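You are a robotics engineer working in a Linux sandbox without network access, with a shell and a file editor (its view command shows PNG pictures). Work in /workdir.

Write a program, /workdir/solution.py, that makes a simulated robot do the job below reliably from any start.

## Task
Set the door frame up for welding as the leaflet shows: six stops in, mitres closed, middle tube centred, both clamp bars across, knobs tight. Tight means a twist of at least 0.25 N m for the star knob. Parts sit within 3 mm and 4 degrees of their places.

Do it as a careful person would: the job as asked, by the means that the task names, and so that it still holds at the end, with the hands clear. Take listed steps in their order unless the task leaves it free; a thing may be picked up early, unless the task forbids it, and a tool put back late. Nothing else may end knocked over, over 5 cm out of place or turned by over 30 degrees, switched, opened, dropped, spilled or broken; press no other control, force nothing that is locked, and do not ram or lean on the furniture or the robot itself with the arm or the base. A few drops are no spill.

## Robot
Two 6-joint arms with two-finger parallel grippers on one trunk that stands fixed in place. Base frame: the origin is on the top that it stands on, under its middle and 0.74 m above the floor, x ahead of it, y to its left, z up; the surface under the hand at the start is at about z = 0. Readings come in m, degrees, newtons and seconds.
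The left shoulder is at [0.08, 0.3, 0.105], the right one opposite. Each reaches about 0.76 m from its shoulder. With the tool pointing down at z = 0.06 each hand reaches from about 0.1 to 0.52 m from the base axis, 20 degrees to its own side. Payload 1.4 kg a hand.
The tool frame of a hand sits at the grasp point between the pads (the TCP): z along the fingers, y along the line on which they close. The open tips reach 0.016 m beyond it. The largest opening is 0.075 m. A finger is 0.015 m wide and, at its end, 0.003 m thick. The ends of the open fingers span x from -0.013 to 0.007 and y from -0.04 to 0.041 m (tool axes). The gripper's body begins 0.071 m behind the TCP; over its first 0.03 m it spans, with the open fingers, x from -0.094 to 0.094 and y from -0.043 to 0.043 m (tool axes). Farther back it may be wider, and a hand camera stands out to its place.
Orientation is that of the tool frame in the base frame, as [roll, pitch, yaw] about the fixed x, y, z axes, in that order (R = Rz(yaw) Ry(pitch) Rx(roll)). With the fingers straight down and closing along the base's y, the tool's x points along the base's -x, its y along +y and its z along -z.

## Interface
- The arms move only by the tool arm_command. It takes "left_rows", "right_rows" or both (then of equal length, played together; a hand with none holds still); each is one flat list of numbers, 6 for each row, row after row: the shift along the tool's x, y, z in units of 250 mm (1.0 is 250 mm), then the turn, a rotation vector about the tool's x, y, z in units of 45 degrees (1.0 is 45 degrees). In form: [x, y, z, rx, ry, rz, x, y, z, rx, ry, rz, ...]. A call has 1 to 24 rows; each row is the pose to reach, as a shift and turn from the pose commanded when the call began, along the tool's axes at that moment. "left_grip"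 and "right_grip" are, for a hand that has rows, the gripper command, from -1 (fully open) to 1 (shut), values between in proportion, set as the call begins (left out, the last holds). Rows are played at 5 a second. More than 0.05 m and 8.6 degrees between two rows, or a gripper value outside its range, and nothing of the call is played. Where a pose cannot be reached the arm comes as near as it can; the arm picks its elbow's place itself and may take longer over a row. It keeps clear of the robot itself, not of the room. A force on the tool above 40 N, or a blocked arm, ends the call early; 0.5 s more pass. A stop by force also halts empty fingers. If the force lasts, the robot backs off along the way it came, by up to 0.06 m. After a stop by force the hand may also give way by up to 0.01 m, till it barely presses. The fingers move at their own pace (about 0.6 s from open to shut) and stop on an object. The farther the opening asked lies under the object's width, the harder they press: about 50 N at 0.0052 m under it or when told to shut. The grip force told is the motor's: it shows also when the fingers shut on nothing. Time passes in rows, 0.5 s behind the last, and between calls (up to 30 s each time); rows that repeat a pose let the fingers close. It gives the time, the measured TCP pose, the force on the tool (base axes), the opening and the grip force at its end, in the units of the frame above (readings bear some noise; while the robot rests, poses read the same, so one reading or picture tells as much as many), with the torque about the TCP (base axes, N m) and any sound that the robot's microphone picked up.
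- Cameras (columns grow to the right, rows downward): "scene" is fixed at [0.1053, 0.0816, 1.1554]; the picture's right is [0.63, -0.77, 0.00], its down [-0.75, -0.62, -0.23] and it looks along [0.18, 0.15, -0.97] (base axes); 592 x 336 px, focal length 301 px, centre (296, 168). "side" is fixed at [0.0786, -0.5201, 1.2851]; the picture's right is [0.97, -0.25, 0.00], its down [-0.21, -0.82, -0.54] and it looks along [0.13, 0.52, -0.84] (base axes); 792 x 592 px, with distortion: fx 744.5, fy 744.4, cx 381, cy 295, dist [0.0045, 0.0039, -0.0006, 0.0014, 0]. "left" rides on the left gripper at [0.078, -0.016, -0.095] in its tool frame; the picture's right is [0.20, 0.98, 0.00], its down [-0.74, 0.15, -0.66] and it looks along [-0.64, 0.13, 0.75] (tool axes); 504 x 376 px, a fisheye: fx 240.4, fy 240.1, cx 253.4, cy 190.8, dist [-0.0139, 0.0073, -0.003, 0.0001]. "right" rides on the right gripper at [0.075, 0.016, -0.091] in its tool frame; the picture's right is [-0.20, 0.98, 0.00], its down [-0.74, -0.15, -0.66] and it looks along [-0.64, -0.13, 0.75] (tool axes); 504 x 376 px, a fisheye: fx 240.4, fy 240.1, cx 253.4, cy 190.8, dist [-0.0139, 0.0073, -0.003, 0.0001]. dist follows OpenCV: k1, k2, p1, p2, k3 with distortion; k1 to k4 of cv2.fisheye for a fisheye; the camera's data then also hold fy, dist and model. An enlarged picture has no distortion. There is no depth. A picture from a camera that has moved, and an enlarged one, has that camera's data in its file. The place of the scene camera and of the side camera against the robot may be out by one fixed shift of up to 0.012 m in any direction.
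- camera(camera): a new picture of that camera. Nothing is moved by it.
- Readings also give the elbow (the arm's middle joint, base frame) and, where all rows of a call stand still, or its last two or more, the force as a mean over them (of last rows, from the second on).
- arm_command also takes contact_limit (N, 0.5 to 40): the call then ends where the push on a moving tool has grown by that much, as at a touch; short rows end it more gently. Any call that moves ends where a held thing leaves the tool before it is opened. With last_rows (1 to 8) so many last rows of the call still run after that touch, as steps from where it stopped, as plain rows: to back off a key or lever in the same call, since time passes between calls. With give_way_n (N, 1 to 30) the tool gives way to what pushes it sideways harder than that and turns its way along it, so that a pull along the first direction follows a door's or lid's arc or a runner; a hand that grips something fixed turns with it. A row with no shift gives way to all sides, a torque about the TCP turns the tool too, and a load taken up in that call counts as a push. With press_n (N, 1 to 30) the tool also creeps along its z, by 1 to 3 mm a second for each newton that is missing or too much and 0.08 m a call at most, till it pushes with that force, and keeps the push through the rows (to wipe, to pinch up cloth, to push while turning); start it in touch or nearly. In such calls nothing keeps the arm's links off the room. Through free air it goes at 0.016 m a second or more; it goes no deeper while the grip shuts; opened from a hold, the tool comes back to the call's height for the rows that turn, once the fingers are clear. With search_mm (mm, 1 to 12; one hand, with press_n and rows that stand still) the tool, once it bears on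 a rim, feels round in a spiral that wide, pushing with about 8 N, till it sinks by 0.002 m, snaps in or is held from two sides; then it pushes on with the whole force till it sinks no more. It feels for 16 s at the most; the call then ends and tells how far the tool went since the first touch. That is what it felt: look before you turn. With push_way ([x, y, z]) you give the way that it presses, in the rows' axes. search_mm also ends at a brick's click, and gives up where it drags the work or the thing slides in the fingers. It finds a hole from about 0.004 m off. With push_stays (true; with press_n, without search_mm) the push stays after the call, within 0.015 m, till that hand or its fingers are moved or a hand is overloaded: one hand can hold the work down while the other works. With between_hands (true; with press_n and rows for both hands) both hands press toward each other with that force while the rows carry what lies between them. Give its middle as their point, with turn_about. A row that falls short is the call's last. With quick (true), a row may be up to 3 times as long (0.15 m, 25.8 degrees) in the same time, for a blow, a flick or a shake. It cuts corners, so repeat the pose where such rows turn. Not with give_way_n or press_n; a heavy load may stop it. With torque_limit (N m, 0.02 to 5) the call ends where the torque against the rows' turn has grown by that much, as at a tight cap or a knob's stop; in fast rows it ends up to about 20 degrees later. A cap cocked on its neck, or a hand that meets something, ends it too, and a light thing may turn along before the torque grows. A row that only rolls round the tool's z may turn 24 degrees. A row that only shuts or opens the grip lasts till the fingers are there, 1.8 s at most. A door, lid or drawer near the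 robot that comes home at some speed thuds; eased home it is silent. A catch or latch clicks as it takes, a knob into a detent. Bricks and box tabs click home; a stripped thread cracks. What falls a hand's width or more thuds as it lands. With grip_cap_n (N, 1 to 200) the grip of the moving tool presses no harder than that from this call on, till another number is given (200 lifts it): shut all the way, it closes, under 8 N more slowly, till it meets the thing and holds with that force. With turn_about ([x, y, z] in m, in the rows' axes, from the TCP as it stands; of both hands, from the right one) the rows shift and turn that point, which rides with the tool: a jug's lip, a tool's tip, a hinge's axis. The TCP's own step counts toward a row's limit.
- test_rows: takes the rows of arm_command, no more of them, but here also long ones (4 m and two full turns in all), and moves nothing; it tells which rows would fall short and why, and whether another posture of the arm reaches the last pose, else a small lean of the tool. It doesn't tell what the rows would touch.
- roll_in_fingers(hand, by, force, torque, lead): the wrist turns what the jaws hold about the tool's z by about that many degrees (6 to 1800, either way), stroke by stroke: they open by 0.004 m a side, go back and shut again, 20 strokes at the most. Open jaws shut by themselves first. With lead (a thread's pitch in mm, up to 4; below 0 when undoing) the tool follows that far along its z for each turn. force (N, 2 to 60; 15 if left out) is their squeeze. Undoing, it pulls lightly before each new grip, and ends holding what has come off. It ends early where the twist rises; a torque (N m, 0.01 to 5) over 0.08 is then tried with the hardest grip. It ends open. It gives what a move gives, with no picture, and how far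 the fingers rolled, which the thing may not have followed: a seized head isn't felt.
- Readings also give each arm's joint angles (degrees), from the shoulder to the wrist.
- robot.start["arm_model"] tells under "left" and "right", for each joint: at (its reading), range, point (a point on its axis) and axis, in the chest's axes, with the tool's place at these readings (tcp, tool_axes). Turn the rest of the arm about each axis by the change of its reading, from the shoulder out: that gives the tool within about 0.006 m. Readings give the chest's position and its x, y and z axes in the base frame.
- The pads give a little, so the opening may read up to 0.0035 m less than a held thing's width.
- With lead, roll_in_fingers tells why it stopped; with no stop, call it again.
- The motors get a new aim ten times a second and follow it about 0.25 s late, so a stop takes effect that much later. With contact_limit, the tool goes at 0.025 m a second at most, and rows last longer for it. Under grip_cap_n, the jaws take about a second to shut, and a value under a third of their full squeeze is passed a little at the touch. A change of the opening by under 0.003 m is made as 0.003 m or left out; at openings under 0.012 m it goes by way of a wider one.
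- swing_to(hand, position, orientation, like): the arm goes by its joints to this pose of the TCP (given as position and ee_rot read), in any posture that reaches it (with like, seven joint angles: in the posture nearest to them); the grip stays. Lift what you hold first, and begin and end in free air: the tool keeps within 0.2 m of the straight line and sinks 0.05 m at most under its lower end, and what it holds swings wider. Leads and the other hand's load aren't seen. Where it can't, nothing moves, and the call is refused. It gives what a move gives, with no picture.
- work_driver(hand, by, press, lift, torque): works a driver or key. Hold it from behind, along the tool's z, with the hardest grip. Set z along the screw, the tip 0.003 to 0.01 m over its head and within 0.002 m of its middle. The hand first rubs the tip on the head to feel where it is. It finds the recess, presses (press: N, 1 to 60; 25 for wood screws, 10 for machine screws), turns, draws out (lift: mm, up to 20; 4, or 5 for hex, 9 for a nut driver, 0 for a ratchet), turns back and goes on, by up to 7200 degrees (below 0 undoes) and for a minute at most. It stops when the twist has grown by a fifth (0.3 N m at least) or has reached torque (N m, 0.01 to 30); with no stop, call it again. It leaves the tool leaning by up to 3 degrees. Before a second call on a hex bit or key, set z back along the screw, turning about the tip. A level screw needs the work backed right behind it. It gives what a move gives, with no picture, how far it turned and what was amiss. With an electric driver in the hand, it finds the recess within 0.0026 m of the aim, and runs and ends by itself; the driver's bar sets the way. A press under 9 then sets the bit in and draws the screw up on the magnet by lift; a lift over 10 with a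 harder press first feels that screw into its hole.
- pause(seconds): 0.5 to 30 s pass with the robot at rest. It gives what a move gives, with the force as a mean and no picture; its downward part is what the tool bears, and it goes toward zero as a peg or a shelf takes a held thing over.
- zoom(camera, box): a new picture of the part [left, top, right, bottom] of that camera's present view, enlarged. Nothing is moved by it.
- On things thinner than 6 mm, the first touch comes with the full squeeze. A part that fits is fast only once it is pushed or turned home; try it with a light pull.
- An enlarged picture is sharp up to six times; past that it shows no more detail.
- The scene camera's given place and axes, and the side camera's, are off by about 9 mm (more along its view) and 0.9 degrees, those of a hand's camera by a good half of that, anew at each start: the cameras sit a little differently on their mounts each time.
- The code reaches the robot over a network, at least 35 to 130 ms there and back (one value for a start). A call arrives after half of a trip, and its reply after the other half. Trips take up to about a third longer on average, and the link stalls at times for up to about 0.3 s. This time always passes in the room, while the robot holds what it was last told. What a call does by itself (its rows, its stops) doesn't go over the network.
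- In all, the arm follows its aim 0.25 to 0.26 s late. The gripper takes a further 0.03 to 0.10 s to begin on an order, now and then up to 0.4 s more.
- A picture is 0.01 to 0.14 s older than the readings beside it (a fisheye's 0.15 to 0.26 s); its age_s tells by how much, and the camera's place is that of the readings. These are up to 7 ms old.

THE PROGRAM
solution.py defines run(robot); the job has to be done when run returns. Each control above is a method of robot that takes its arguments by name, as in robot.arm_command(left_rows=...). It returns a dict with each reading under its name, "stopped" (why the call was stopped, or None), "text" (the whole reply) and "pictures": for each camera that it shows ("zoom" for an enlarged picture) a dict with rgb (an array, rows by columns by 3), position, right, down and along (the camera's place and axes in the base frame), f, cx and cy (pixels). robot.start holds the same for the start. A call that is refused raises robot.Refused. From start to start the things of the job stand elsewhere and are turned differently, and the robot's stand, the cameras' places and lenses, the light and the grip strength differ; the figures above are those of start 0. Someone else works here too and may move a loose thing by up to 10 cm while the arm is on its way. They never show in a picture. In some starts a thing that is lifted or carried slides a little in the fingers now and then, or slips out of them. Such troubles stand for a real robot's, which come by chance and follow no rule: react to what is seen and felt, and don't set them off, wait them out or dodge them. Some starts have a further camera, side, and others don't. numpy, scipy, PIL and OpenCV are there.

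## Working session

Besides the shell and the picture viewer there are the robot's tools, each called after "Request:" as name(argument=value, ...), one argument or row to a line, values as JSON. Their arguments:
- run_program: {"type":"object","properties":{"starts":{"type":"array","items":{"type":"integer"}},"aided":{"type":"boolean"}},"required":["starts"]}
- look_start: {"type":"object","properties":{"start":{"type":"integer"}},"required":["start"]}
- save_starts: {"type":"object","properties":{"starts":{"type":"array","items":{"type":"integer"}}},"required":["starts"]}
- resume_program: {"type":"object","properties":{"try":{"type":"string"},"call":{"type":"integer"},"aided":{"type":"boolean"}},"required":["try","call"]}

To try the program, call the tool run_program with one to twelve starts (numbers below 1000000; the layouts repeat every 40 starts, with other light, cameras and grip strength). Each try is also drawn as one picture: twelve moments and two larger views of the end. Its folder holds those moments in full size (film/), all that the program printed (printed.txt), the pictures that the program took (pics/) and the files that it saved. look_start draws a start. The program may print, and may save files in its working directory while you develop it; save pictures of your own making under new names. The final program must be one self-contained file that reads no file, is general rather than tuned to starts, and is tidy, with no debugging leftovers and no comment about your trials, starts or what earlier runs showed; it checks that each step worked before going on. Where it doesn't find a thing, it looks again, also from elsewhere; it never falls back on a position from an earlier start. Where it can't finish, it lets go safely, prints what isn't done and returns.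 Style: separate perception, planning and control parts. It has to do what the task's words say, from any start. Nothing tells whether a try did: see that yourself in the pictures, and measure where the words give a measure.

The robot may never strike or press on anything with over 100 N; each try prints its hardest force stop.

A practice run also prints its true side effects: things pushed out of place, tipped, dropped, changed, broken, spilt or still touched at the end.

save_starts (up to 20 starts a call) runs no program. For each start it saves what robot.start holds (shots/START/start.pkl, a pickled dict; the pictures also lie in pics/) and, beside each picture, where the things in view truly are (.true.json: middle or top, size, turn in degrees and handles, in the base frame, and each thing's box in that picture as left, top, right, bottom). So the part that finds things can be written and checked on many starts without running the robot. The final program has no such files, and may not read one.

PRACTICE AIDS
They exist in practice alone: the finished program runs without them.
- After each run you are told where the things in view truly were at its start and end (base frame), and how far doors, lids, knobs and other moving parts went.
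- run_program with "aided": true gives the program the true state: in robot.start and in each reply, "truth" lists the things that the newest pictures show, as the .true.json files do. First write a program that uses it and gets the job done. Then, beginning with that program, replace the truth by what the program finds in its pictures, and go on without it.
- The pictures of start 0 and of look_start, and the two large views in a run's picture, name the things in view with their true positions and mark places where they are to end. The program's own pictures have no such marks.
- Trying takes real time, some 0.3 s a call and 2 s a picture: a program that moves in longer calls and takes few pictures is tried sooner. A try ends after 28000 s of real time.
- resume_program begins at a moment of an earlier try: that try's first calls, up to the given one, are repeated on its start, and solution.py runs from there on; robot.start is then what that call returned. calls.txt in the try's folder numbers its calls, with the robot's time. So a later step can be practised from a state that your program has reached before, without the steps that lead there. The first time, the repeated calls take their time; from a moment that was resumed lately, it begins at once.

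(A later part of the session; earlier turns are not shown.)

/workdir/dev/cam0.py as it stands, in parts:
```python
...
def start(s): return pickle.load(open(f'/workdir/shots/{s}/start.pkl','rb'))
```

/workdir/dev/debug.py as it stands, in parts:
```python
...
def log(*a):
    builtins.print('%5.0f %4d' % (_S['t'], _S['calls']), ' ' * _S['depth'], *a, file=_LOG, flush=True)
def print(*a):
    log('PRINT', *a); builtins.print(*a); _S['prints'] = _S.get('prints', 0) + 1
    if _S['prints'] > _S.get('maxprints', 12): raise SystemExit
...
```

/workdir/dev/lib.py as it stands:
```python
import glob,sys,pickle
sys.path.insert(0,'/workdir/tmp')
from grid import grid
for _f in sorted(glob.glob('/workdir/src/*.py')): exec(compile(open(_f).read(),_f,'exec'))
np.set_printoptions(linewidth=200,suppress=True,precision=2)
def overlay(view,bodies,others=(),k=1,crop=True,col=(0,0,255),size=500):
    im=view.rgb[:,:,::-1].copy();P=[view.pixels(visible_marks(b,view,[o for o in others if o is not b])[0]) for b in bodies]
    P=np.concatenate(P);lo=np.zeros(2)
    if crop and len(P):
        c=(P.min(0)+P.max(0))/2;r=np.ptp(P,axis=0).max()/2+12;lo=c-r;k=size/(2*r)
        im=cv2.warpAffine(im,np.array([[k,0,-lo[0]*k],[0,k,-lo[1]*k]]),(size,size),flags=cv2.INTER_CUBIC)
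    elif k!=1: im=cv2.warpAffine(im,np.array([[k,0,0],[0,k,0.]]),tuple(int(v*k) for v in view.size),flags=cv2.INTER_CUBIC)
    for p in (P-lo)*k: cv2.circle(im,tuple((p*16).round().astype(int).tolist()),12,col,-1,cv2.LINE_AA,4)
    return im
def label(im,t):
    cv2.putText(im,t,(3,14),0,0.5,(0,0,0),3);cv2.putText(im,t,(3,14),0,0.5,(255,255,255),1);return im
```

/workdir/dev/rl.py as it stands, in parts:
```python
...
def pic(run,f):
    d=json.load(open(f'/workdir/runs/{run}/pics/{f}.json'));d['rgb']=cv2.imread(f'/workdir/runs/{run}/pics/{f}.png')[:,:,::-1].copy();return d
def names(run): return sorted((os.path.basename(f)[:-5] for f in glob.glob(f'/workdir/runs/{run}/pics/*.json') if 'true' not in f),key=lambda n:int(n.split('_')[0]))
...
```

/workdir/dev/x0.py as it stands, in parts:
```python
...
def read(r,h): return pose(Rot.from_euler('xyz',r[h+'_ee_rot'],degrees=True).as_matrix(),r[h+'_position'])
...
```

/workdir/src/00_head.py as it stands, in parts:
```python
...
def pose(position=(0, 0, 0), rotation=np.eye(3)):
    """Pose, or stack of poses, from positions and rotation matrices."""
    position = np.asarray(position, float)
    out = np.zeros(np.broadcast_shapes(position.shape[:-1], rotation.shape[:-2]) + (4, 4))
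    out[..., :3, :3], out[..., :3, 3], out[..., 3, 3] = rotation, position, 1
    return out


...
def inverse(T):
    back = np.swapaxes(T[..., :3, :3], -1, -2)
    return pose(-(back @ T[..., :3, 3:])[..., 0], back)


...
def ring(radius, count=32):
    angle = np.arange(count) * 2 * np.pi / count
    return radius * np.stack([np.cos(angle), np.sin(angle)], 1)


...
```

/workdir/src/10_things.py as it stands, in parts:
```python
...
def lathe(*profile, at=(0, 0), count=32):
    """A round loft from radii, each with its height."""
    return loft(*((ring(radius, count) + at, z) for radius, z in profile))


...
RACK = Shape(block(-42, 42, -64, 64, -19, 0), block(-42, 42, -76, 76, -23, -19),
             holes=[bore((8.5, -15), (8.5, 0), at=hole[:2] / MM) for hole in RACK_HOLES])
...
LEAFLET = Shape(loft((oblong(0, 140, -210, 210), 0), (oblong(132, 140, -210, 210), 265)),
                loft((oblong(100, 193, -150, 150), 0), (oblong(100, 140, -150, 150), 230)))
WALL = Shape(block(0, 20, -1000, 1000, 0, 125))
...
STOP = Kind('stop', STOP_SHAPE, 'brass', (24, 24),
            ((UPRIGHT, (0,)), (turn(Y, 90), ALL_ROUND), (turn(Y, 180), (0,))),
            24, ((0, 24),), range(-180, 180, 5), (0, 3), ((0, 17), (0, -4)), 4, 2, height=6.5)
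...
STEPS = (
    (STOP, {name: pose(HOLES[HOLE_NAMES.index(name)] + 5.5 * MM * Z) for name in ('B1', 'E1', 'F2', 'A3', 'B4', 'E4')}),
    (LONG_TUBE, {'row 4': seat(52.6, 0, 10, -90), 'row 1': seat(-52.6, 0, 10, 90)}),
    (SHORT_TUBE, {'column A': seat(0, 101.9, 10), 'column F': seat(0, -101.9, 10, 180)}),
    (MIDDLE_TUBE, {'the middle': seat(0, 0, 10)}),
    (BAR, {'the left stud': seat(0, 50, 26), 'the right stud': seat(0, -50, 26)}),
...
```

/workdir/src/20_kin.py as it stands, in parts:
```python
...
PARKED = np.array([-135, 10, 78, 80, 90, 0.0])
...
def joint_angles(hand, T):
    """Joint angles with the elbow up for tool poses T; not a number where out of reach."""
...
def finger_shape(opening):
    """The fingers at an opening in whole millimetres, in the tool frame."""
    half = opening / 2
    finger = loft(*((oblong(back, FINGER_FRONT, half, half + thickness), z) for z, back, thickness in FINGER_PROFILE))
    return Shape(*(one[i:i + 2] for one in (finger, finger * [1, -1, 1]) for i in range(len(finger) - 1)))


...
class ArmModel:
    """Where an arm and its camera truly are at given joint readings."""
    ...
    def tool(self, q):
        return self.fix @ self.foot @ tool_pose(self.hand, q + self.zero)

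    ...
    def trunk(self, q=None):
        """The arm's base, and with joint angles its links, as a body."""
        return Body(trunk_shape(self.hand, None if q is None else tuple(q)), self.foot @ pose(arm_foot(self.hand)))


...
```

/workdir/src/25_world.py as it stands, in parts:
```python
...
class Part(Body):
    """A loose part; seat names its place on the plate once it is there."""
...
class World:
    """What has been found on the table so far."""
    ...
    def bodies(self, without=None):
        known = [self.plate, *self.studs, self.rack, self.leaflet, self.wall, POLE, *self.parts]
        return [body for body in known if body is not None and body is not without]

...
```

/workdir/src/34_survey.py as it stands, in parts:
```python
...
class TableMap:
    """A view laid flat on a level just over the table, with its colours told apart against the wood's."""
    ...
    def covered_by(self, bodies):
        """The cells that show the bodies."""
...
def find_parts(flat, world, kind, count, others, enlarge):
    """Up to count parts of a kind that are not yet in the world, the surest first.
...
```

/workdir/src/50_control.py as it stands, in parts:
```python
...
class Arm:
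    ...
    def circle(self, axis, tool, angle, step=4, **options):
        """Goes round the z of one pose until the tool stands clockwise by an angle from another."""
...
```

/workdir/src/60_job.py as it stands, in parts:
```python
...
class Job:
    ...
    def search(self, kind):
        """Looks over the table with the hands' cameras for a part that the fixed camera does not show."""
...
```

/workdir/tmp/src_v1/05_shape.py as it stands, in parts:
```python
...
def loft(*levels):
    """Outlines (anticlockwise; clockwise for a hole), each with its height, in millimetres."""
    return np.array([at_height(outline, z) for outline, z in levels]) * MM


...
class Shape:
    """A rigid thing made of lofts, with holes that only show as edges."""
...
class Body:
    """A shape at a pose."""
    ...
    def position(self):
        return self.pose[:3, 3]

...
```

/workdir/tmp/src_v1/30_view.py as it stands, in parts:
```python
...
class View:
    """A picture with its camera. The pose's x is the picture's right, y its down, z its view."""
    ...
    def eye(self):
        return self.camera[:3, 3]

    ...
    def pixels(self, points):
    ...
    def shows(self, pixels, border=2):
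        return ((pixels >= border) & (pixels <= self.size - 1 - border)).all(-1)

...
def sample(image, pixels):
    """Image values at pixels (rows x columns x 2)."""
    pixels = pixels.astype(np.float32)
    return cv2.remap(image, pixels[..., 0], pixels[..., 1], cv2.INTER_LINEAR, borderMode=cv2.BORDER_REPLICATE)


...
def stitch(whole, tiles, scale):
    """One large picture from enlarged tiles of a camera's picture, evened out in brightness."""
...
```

```bash
cd /workdir && grep -E "get_ready|survey|search|PRINT" runs/025_start35/log.txt | cut -c1-420 | head -14; cat > dev/bias.py <<'EOF'
import sys,re,glob,numpy as np,collections
np.set_printoptions(precision=1,suppress=True,linewidth=200)
for d in sys.argv[1:]:
    G=collections.OrderedDict(); key=None
    for l in open(d+'/log.txt'):
        if ' move ' in l: key=l.split()[1]
        m=re.search(r'TRUTH (\w+) (\w+) true-believed \[(.*?)\] yaw (\S+) tool \[(.*?)\] at \[(.*?)\] lean (\d+)',l)
        if m: G.setdefault((key,m[1][0],m[2],m[7] if 0 else ''),[]).append(np.r_[np.fromstring(m[3],sep=' '),float(m[4]),np.fromstring(m[5],sep=' '),np.fromstring(m[6],sep=' '),int(m[7])])
    print(d)
    for k,v in G.items():
        v=np.array(v);m=v.mean(0);print(' ',k[0],k[1],k[2][:8],'n',len(v),'plate',m[:3],'yaw %.1f'%m[3],'tool',m[4:7],'at',m[7:9].round(),'L%d'%m[10])
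EOF
python3 dev/bias.py runs/025_start10 runs/025_start14 runs/025_start27; for s in 10 14; do grep -B7 -A6 "slid too" runs/025_start$s/log.txt | cut -c1-150; done
```

```text
  110   65  get_ready -> [ 0.33 -0.16  0.02]  n=0
  119  104  survey -> n=13 new: stop[140,-197,20] stop[269,-337,20] stop[210,-542,21] stop[486,-241,12] longt[488,176,10] longt[375,155,10] short[294,98,10] short[133,-11,10] middl[312,273,10] clamp[463,-445,6] clamp[474,-131,6] stark[514,-624,14] stark[478,-299,14] seated: 
  226  187  survey -> n=13 new: stop[269,-338,20] stark[514,-625,14] seated: 
  286  239  survey -> n=13 new:  seated: 
  344  290  survey -> n=13 new:  seated: 
  382  319  survey -> n=13 new: stop[125,-695,12] seated: 
  427  357  survey -> n=13 new:  seated: 
  427  357  search stop
  523  415  PRINT Looking again: a stop was not found.
  530  430  survey -> n=13 new:  seated: 
  530  430  search stop
  626  488  PRINT Looking again: a stop was not found.
  632  491  PRINT Not done: no stop at A3; no stop at B4; no long tube at row 4; no long tube at row 1; no short tube at column A; no short tube at column F; no middle tube at the middle; no clamp bar at the left stud; no clamp bar at the right stud; no star knob at the left stud; no star knob at the right stud.
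runs/025_start10
  108 l stop n 1 plate [ 1.  -0.1 -0.5] yaw -39.2 tool [-1.  -0.1  0.5] at [-75.  75.] L1
  153 l stop n 1 plate [0.1 0.2 0. ] yaw 9.5 tool [-0.1  0.2  0. ] at [-75. -75.] L0
  190 l stop n 1 plate [0.5 0.8 1.5] yaw -20.7 tool [-0.5  0.8 -1.5] at [ -26. -125.] L0
  242 l stop n 1 plate [ 0.8  0.  -0.3] yaw 27.1 tool [-0.8  0.   0.3] at [ 25. 125.] L4
  314 r stop n 1 plate [-3.2 -3.9 18. ] yaw 32.7 tool [-11.8   0.8 -14.5] at [ 74. -76.] L54
  448 l stop n 1 plate [ 0.1  2.1 -0.5] yaw 5.4 tool [-0.1  2.1  0.5] at [75. 75.] L1
  502 l long_tub n 3 plate [-0.1  1.9 -0.1] yaw 0.1 tool [ 1.9 -0.1  0.1] at [51.  0.] L0
  568 l long_tub n 1 plate [-0.4  0.2 -0.4] yaw 0.1 tool [ 0.2 -0.4  0.4] at [52. -0.] L0
  623 l long_tub n 3 plate [-0.4  3.2  9.4] yaw 0.0 tool [ 6.1 -0.3 -7.9] at [-52.  -0.] L18
  708 l long_tub n 1 plate [-0.1  0.9 -0.4] yaw 0.0 tool [-0.9  0.2  0.4] at [-53.   0.] L0
  759 l short_tu n 13 plate [0.2 0.  0.3] yaw -0.1 tool [-0.1  0.  -0.3] at [   0. -103.] L2
  945 l short_tu n 1 plate [-0.2  0.1  0.7] yaw 0.0 tool [ 0.2  0.1 -0.7] at [   0. -102.] L0
  981 l short_tu n 6 plate [-0.2 -0.3  0.5] yaw 0.0 tool [ 0.  -0.3 -0.5] at [  0. 102.] L13
  1065 l short_tu n 4 plate [ 0.2 -0.2  0.6] yaw 0.1 tool [-0.3 -0.2 -0.5] at [ -0. 102.] L8
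  1167 l middle_t n 3 plate [ 0.3  0.2 -0.2] yaw 0.2 tool [-0.3  0.2  0.2] at [ 0. -0.] L1
  1217 l clamp_ba n 3 plate [ 0.3 -0.2  0.7] yaw -0.1 tool [-0.4 -0.2 -0.7] at [ 0. 50.] L9
  1261 l clamp_ba n 3 plate [-1.3 -0.   1.2] yaw 0.0 tool [ 0.5  0.  -1.7] at [ -0. -50.] L29
  1319 l star_kno n 1 plate [-0.2 -1.1  0.3] yaw 29.5 tool [ 1.  -0.3 -0.3] at [ 0. 50.] L1
  1514 l star_kno n 1 plate [ 0.3 -0.9  1. ] yaw 30.2 tool [ 0.6 -0.7 -1. ] at [ -0. -50.] L1
runs/025_start14
  104 r stop n 1 plate [0.1 0.2 0.3] yaw -32.3 tool [-0.1  0.2 -0.3] at [-75.  75.] L1
  146 r stop n 1 plate [ 0.   0.1 -0.7] yaw -24.0 tool [0.  0.1 0.7] at [-75. -75.] L2
  205 r stop n 1 plate [ 1.  -0.3 -0.7] yaw 37.4 tool [-1.  -0.3  0.8] at [ -25. -125.] L2
  255 r stop n 1 plate [0.  0.3 2.4] yaw 16.3 tool [-0.2 -0.2 -2.4] at [ 25. 125.] L0
  307 r stop n 1 plate [-0.8  0.1 -1.7] yaw -14.4 tool [-0.8  0.5  1.7] at [75. 75.] L4
  345 r stop n 7 plate [0.7 1.5 0. ] yaw -29.0 tool [-0.8  0.1  1.4] at [ 75. -75.] L61
  500 r stop n 4 plate [-0.5  1.4 -0.2] yaw 19.0 tool [-0.6  0.5  1.2] at [ 75. -75.] L54
  578 l long_tub n 3 plate [-0.2  0.7 -0. ] yaw 0.0 tool [ 0.7 -0.2 -0.1] at [-52.   0.] L10
  656 l long_tub n 3 plate [ 0.2  2.1 -0.6] yaw 0.0 tool [ 2.2  0.2 -0.3] at [51.  0.] L21
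  736 r long_tub n 1 plate [-0.5  0.   0.4] yaw 0.1 tool [ 0.   0.5 -0.4] at [52.  0.] L0
  776 r short_tu n 5 plate [-0.2  0.2  1.4] yaw -0.4 tool [-0.   0.2 -1.4] at [   0. -103.] L7
  839 l short_tu n 11 plate [-0.1 -0.5  2.5] yaw 0.1 tool [ 0.1 -0.5 -2.5] at [  1. 103.] L2
  989 l middle_t n 3 plate [ 0.1  0.  -1.1] yaw 0.7 tool [-0.   0.   1.1] at [-0.  0.] L8
  1039 r clamp_ba n 3 plate [-2.   0.   2.5] yaw -0.2 tool [ 2.   0.  -2.5] at [ 1. 50.] L0
  1079 r clamp_ba n 3 plate [-0.9 -0.   0.4] yaw 0.1 tool [ 0.7 -0.  -0.7] at [  0. -50.] L19
  1121 r star_kno n 1 plate [ 0.1 -0.7  0.7] yaw -30.0 tool [ 0.6  0.2 -0.7] at [ -0. -50.] L1
  1278 r star_kno n 1 plate [ 1.3 -1.9  1.9] yaw -29.7 tool [ 2.4 -0.2 -1.9] at [-0. 50.] L1
runs/025_start27
  107 l stop n 1 plate [-0.1 -0.1 -1.1] yaw -38.5 tool [ 0.1 -0.1  1.1] at [-75.  75.] L0
  164 l stop n 1 plate [ 1.1 -0.2 -0.7] yaw 24.4 tool [-1.1 -0.2  0.8] at [-75. -75.] L1
  204 l stop n 1 plate [ 1.3 -0.3 -0.8] yaw -40.0 tool [-1.3 -0.4  0.8] at [ -25. -125.] L0
  254 l stop n 1 plate [ 0.5  0.1 -0.4] yaw 24.2 tool [-0.5  0.1  0.5] at [ 24. 125.] L1
  300 l stop n 1 plate [ 0.3  0.2 -0.8] yaw -0.2 tool [-0.4 -0.2  0.8] at [75. 75.] L3
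  338 l stop n 1 plate [-0.1  0.7 -0.7] yaw 17.5 tool [-0.6  0.4  0.6] at [ 75. -75.] L2
  384 l long_tub n 3 plate [ 0.4  0.3 -1.1] yaw -0.1 tool [0.4 0.4 1. ] at [51.  0.] L8
  477 l long_tub n 3 plate [-0.2 -0.5 -0.9] yaw -0.0 tool [-0.5 -0.2  0.9] at [-52.   0.] L0
  524 l short_tu n 5 plate [ 0.7  0.  -0.6] yaw -0.0 tool [-0.7  0.   0.6] at [  -0. -103.] L0
  585 l short_tu n 5 plate [-0.3 -0.5  1.2] yaw 0.1 tool [ 0.6 -0.5 -1.2] at [  0. 103.] L9
  656 l middle_t n 3 plate [1.2 0.5 0.3] yaw 0.1 tool [-1.2  0.5 -0.4] at [-1.  0.] L5
  787 l clamp_ba n 3 plate [-0.1 -0.8  0.7] yaw 0.2 tool [ 0.1 -0.8 -0.7] at [-1. 50.] L1
  885 l clamp_ba n 4 plate [-0.   0.6  0.7] yaw 0.6 tool [ 0.   0.6 -0.7] at [  0. -50.] L0
  957 l star_kno n 1 plate [-0.5 -1.   1.2] yaw 0.4 tool [ 1.1  0.  -1.2] at [-0. 50.] L0
  1122 l star_kno n 1 plate [-0.7 -0.1  0.1] yaw 0.1 tool [ 0.7 -0.1 -0.2] at [ -0. -50.] L10
 1249 1041   move_to -> err [-1.9  0.5 -0.2 -0.3  0.4  0.4] F [0.1, 1.0, -2.5]
 1249 1042   fit#116 short tube share 0.55 moved [ 0.5  0.2 -0.9 -0.2  1.4 -0.1]
 1249 1042   fit#117 short tube share 0.54 moved [ 0.5  0.3 -0.9 -0.2  1.4 -0.1]
 1257 1045   move_to -> err [-0.2 -0.3 -1.  -0.6 -0.1  0.2] F [2.7, 3.0, -0.8]
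 1257 1045   settle -> True err [-0.2 -0.3 -1.  -0.6 -0.1  0.2] F [2.7, 3.0, -0.8]
 1259 1046   move_to -> err [ 0.4  3.   4.9  1.  -0.3  0.3] F [0.1, -0.6, 3.8]
 1261 1047   set_opening -> 36.0 w 36.5
 1261 1047  PRINT Looking again: a short tube has slid too far in the fingers.
 1269 1065   seats s82/100 s84/100 s85/100 s77/100 s69/100 s80/100 l70/100 l82/100 s78/100
 1269 1065  survey -> n=15 new: short[333,499,10] clamp[468,68,6] seated: lon(53.1 0.1 -0.1|0.7) lon(-52.1 0.3 -0.5|1.3) sho(-0.9 -101.3 0.2|1.2)
 1269 1065  move left short tube None at [333. 499.  10.] lean 10 gap 16 q [-39.  17. 106.  49.  97.  55.] ==> left short tube column A at [347. 339. 
 1273 1066   set_opening -> 36.0 w 36.5
 1279 1069   fit#118 short tube share 0.56 moved [-0.2  3.4  3.3  0.   0.   0.2]
 1281 1070   move_to -> err [ 0.8 -0.6  0.7  0.1 -0.4 -0.1] F [0.8, -0.6, 0.8]
  574  474   sink -> False
  576  475   move_to -> err [-0.5 -0.3 -1.3 -0.1  0.3 -0.1] F [0.7, -0.1, -3.5]
  576  476   fit#66 stop share 0.66 moved [-0.9 -1.2 -0.5 -2.9  2.   0. ]
  586  479   move_to -> err [-1.9 -6.1 -2.2 -1.7  0.4  0.1] F [-0.9, -3.3, -1.8]
  590  482   settle -> False err [-0.3 -1.3 -1.9 -0.7  0.4  0.1] F [-0.7, -2.1, -2.4]
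  592  483   move_to -> err [-1.8 -4.2  8.9 -1.5  0.2 -0. ] F [-1.3, -1.9, 11.1]
  594  484   set_opening -> 40.0 w 39.7
  594  484  PRINT Looking again: a stop has slid too far in the fingers.
  600  500   seats s90/100 s91/100 s84/100 s73/100 s73/100 s2/0
  600  500  survey -> n=15 new: stop[87,-535,12] seated: 
  600  500  move right stop None at [  87. -535.   12.] lean 35 gap 16 q [-101.   35.   98.   77.   78.   20.] ==> right stop E4 at [ 386. -183.   30.
  604  501   set_opening -> 40.0 w 40.0
  608  503   fit#67 stop share 0.65 moved [-6.8 -0.8  4.6  0.   0.   0.1]
  610  504   move_to -> err [ 1.  -1.9 -1.2 -0.6 -0.2 -0. ] F [0.7, -0.4, 1.3]
```

View /workdir/runs/025_start35/film.png

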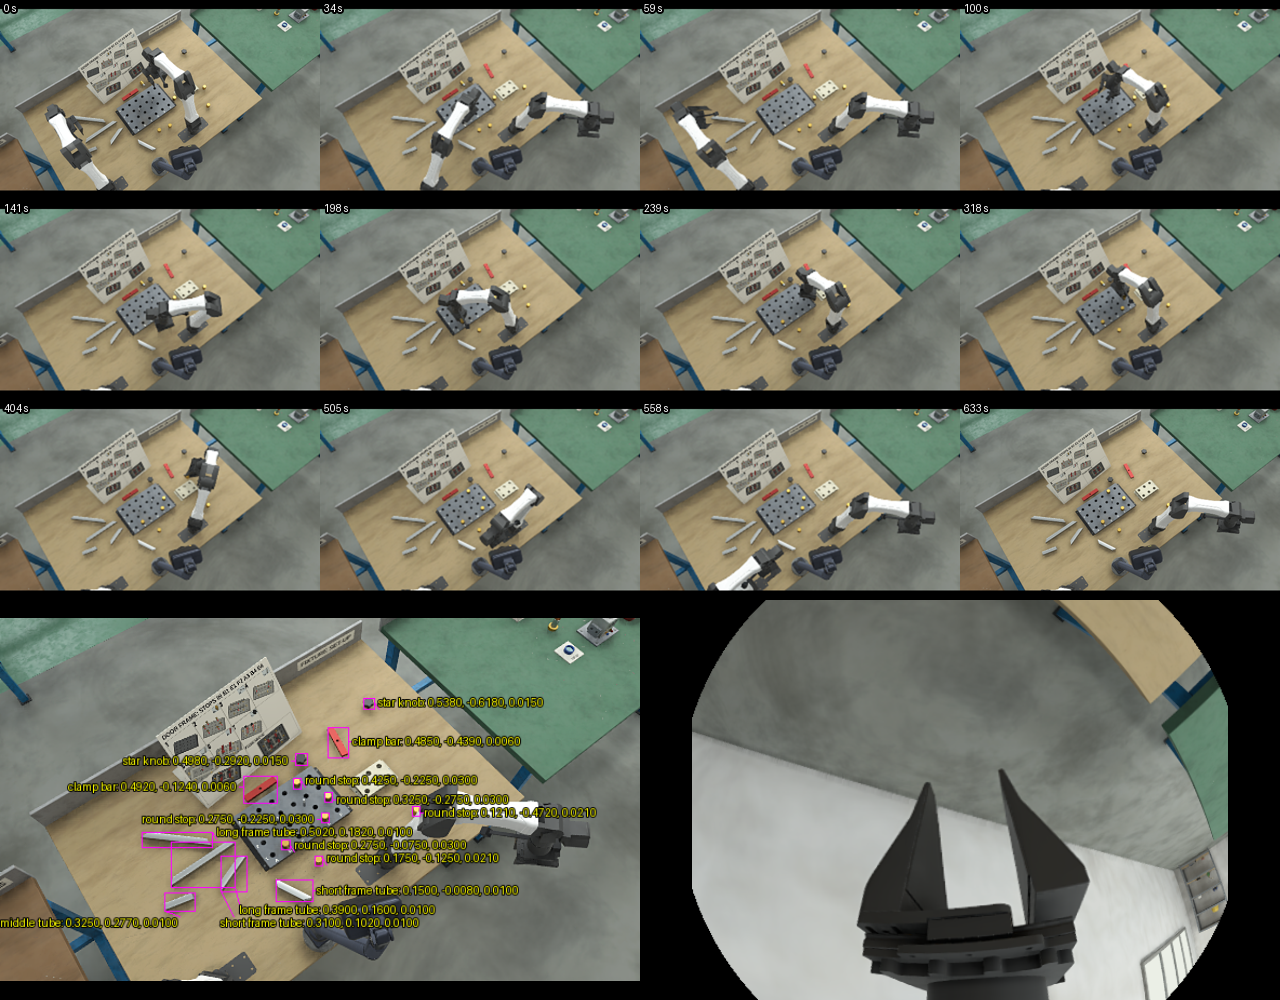

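```bash
cd /workdir && cat dev/rl.py; ls runs/025_start35/pics | sed -n '1,4p;100,110p'; ls runs/025_start35/pics | wc -l; grep -E "camera|zoom" runs/025_start35/calls.txt | awk '$1>=340 && $1<=375' | cut -c1-120; ls runs/025_start35/*.pkl
```

```text
exec(open('/workdir/dev/lib.py').read())
import json,time,os
def pic(run,f):
    d=json.load(open(f'/workdir/runs/{run}/pics/{f}.json'));d['rgb']=cv2.imread(f'/workdir/runs/{run}/pics/{f}.png')[:,:,::-1].copy();return d
def names(run): return sorted((os.path.basename(f)[:-5] for f in glob.glob(f'/workdir/runs/{run}/pics/*.json') if 'true' not in f),key=lambda n:int(n.split('_')[0]))
def first_overview(run):
    N=names(run);i=[k for k,n in enumerate(N) if n.endswith('scene') and not n.startswith('000')][0]
    return View(stitch(pic(run,N[i]),[pic(run,n) for n in N[i+1:i+10]],3))
000_left.json
000_left.png
000_right.json
000_right.png
101_zoom.png
102_zoom.json
102_zoom.png
103_zoom.json
103_zoom.png
104_zoom.json
104_zoom.png
105_zoom.json
105_zoom.png
106_zoom.json
106_zoom.png
462
346 427.3 s camera
347 427.3 s zoom
348 427.4 s zoom
349 427.4 s zoom
350 427.5 s zoom
351 427.5 s zoom
352 427.6 s zoom
353 427.6 s zoom
354 427.7 s zoom
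355 427.8 s zoom
356 428.6 s zoom
357 428.7 s zoom
359 432.2 s camera
361 435.2 s camera
363 438.2 s camera
365 441.2 s camera
367 444.2 s camera
369 447.3 s camera
371 452.6 s camera
373 455.7 s camera
375 458.7 s camera
runs/025_start35/ck_104.pkl
runs/025_start35/ck_187.pkl
runs/025_start35/ck_239.pkl
runs/025_start35/ck_290.pkl
runs/025_start35/ck_319.pkl
runs/025_start35/ck_357.pkl
runs/025_start35/ck_430.pkl
runs/025_start35/moves.pkl
```

```bash
cd /workdir && cat >> dev/rl.py <<'EOF'
_KINDS={k.name:k for k,_ in STEPS}
def load_ck(run,call):
    st=pickle.load(open(f'/workdir/runs/{run}/ck_{call}.pkl','rb'));w=World(st['furn']['plate']);w.table=st['table']
    for n,shape in (('rack',RACK),('leaflet',LEAFLET),('wall',WALL)):
        if st['furn'][n] is not None: setattr(w,n,Body(shape,st['furn'][n]))
    for name,d in st['parts']: w.parts.append(Part(_KINDS[name],d['pose'])); vars(w.parts[-1]).update(d)
    vars(w).update(st['more']); w.settings.update({(_KINDS[k], n): v for (k, n), v in st['settings'].items()})
    ms={}
    for h,(a,m,load) in st['arms'].items(): ms[h]=ArmModel(h,None); vars(ms[h]).update(m)
    return w,ms,st
def overview_before(run,call,camera):
    N=names(run);C=[l.split() for l in open(f'/workdir/runs/{run}/calls.txt')];C=[c for c in C if c and c[0].isdigit() and c[3] in('camera','zoom')]
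    N=[n for n in N if not n.startswith('000')];M={int(c[0]):n for c,n in zip(C,N)}
    k=max(c for c,n in M.items() if n.endswith('scene') and c<=call)
    return View(stitch(pic(run,M[k]),[pic(run,M[k+i]) for i in range(1,10)],3),camera),M
EOF
cat > tmp/t35.py <<'EOF'
exec(open('/workdir/dev/rl.py').read())
run='025_start35';w,ms,st=load_ck(run,357);v,M=overview_before(run,357,st['scene'])
trunks=[m.trunk(PARKED) for m in ms.values()]
flat=TableMap(v,w.table)
free=flat.on_table & ~flat.covered_by([*trunks,*w.bodies(w.plate)])
im=v.rgb[:,:,::-1].copy()
col=sample(v.rgb,v.pixels(flat.points))[:,:,::-1].copy();col[~free]//=3
print(w.table.round(2).tolist())
cv2.imwrite('/workdir/tmp/a.jpg',np.vstack([cv2.resize(im,(1050,596)),col[::-1,::-1]]))
EOF
python3 tmp/t35.py
```

```text
[[0.79, 0.49], [0.78, 0.49], [0.63, 0.49], [0.44, 0.49], [0.21, 0.49], [0.21, 0.49], [0.2, 0.49], [-0.01, 0.21], [-0.03, 0.18], [-0.05, 0.16], [-0.07, 0.14], [-0.07, 0.14], [-0.07, -0.33], [-0.08, -0.51], [-0.08, -0.8], [-0.07, -0.8], [0.0, -0.8], [0.74, -0.81], [0.76, -0.81], [0.77, -0.8], [0.77, -0.75], [0.78, -0.59], [0.79, 0.38]]
```

View /workdir/tmp/a.jpg

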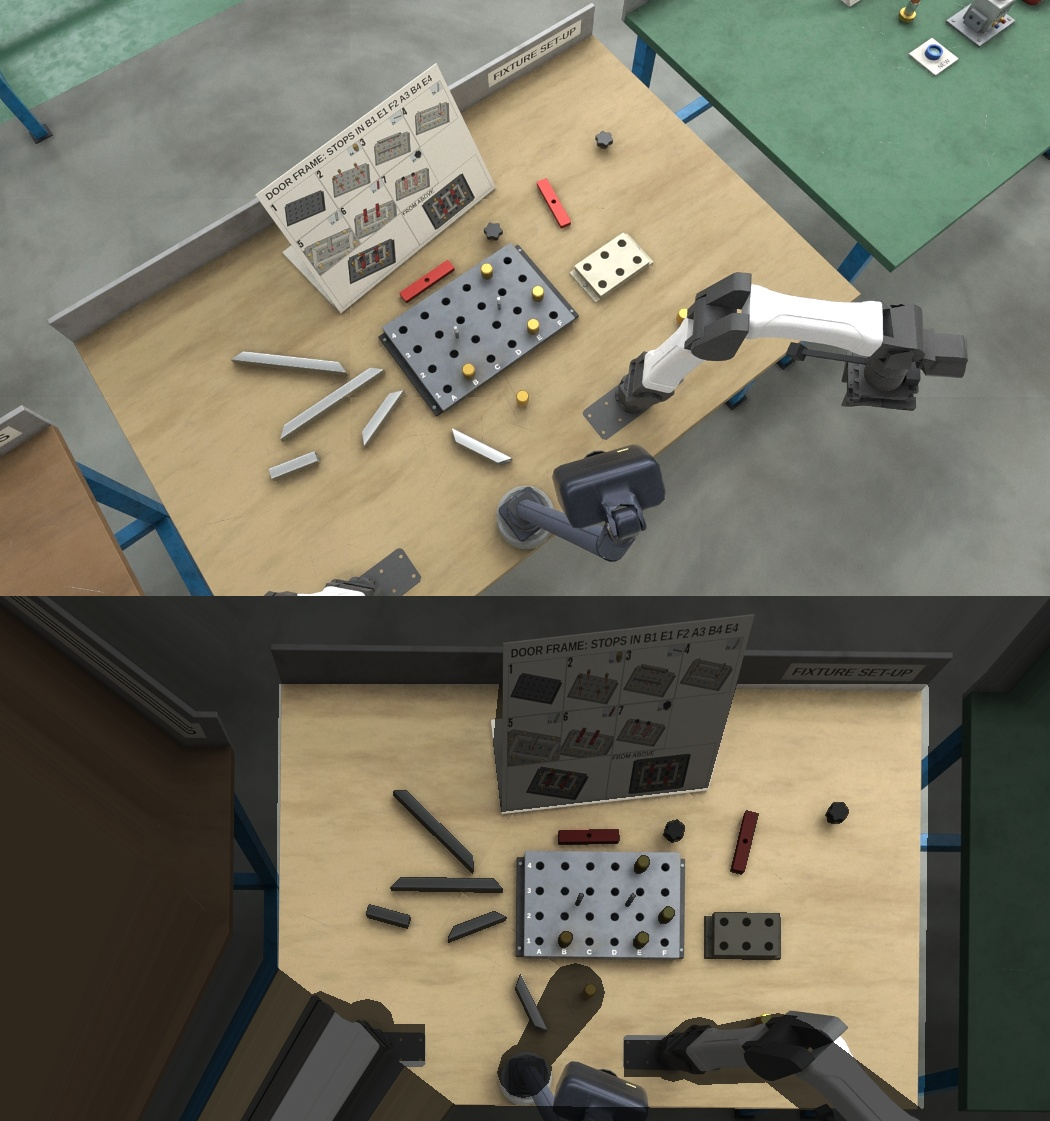

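```bash
cd /workdir && cat > tmp/t35b.py <<'EOF'
exec(open('/workdir/dev/rl.py').read())
# the pole drawn into several side views
ims=[]
for n in range(40):
    S=pickle.load(open(f'/workdir/shots/{n}/start.pkl','rb'))
    for name in ('side','scene'):
        if name not in S['pictures'] or len(ims)>=12: continue
        v=View(S['pictures'][name]);line=np.array([[0,0,0],[-.03,0,.05],[-.16,0,.5],[-.05,0,.62]]);P=v.pixels(line)
        if not v.shows(P).all(): continue
        im=v.rgb[:,:,::-1].copy();cv2.polylines(im,[P.round().astype(np.int32)],False,(0,0,255),1,cv2.LINE_AA)
        c=(P.min(0)+P.max(0))/2;r=np.ptp(P,axis=0).max()/2+40;k=300/(2*r)
        ims.append(label(cv2.warpAffine(im,np.array([[k,0,-(c[0]-r)*k],[0,k,-(c[1]-r)*k]]),(300,300)),f'{n} {name} {v.eye.round(1)}'))
cv2.imwrite('/workdir/tmp/a.jpg',np.vstack([np.hstack(ims[i:i+4]) for i in (0,4,8)]))
EOF
python3 tmp/t35b.py
```

```text
(no output)
```

View /workdir/tmp/a.jpg

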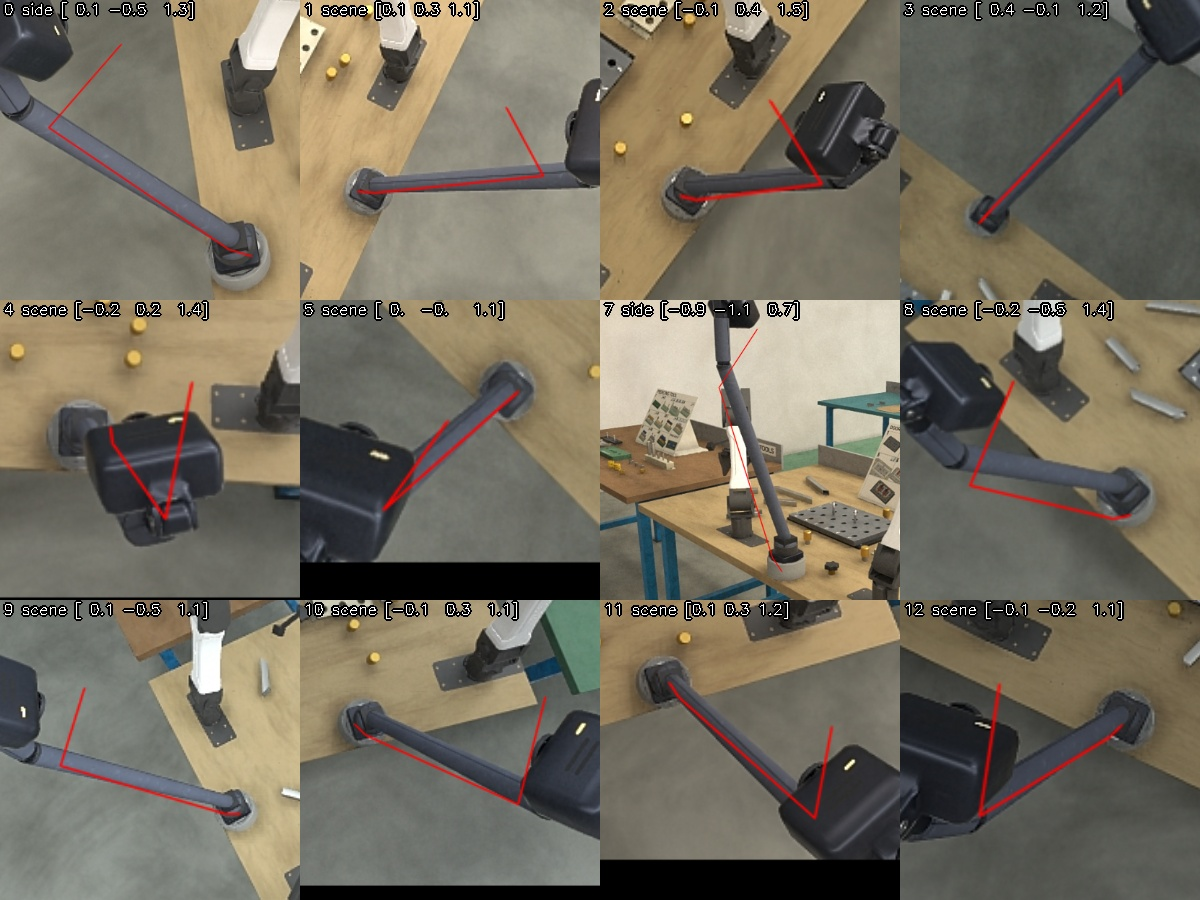

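```bash
cd /workdir && python3 - <<'EOF'
p='src/20_kin.py'; s=open(p).read()
a=s.index("POLE = ")
s=s[:a]+'''POLE = Body(Shape(lathe((55, 0), (55, 45), count=12), lathe((40, 45), (40, 105), at=(-5, 0), count=12),
                  loft((ring(28, 12) - [10, 0], 105), (ring(28, 12) - [150, 0], 550))), np.eye(4))


'''
open(p,'w').write(s)
EOF
cat > tmp/t35.py <<'EOF'
exec(open('/workdir/dev/rl.py').read())
run='025_start35';w,ms,st=load_ck(run,357);v,M=overview_before(run,357,st['scene'])
p0=st['pics'];ims=[]
for c in [c for c in M if 357<c<416 and not M[c].endswith('zoom')]:
    h=M[c].split('_')[1];P=pic(run,M[c]);V=View(P);S=pickle.load(open('/workdir/shots/35/start.pkl','rb'))
    m0=inverse(pose(S[h+'_position'],Rotation.from_euler('xyz',S[h+'_ee_rot'],degrees=True).as_matrix()))@View(S['pictures'][h]).given
    q=joint_angles(h,V.given@inverse(m0));ms[h].fix=np.eye(4);T=ms[h].tool(q);V.camera=T@ms[h].mount
    if h=='left': continue
    others=[Body(finger_shape(40),T)]
    flat=TableMap(V,w.table);free=flat.on_table&~flat.covered_by([*others,*w.bodies(w.plate)])
    f2=flat.covered_by([ms[h].trunk(q)])
    r=find_parts(flat,w,STOP,2,others,lambda pts:[V])
    print(c,h,q.round(),free.sum(),(free&~f2).sum(),[(p.position.round(3),p.pose[2,2].round()) for p in r])
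    im=V.rgb[:,:,::-1].copy()
    for p in V.pixels(np.array([[.155,-.128,.02],[.098,-.474,.02]])): cv2.circle(im,tuple(p.round().astype(int).tolist()),16,(0,0,255),1)
    ims.append(label(cv2.resize(im,(300,224)),str(c)))
ims+=[ims[0]*0]*(-len(ims)%4)
cv2.imwrite('/workdir/tmp/a.jpg',np.vstack([np.hstack(ims[i:i+4]) for i in range(0,len(ims),4)]))
EOF
python3 tmp/t35.py
```

```text
389 right [-90.  11.  83.  86.  90.  -0.] 36836 83 []
391 right [-60.  10.  81.  87.  90.   0.] 61104 744 [(array([ 0.09, -0.48,  0.02]), np.float64(1.0))]
393 right [-30.  10.  81.  86.  90.  -1.] 67536 0 [(array([ 0.1 , -0.48,  0.02]), np.float64(1.0))]
395 right [ 0. 10. 82. 85. 90. -0.] 71714 92 []
397 right [30. 10. 82. 86. 90.  0.] 72453 879 []
399 right [60.  9. 83. 86. 90. -1.] 59017 0 [(array([ 0.16, -0.13,  0.02]), np.float64(1.0))]
401 right [120. -25. 117.  86.  90.   0.] 35938 0 [(array([ 0.16, -0.12,  0.02]), np.float64(1.0)), (array([ 0.15, -0.12,  0.02]), np.float64(1.0))]
403 right [ 90. -25. 117.  86.  91.  -0.] 43841 0 [(array([ 0.49, -0.22,  0.01]), np.float64(0.0)), (array([0.32, 0.04, 0.01]), np.float64(0.0))]
405 right [ 60. -25. 117.  86.  90.   0.] 52026 0 [(array([ 0.16, -0.13,  0.02]), np.float64(1.0)), (array([ 0.17, -0.11,  0.01]), np.float64(0.0))]
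407 right [ 30. -24. 117.  86.  90.  -0.] 67444 964 [(array([ 0.16, -0.13,  0.02]), np.float64(1.0)), (array([ 0.1 , -0.48,  0.02]), np.float64(1.0))]
409 right [ -0. -25. 117.  87.  91.   1.] 73794 410 [(array([ 0.1 , -0.48,  0.02]), np.float64(1.0)), (array([ 0.15, -0.13,  0.02]), np.float64(1.0))]
411 right [-30. -25. 116.  86.  90.  -0.] 66838 527 [(array([ 0.1 , -0.48,  0.02]), np.float64(1.0)), (array([ 0.1 , -0.48,  0.02]), np.float64(1.0))]
413 right [-60. -26. 117.  86.  90.   1.] 54309 2356 [(array([ 0.1 , -0.48,  0.02]), np.float64(1.0)), (array([ 0.1 , -0.48,  0.02]), np.float64(1.0))]
415 right [-91. -25. 118.  86.  90.  -1.] 43872 287 [(array([ 0.09, -0.48,  0.02]), np.float64(1.0))]
```

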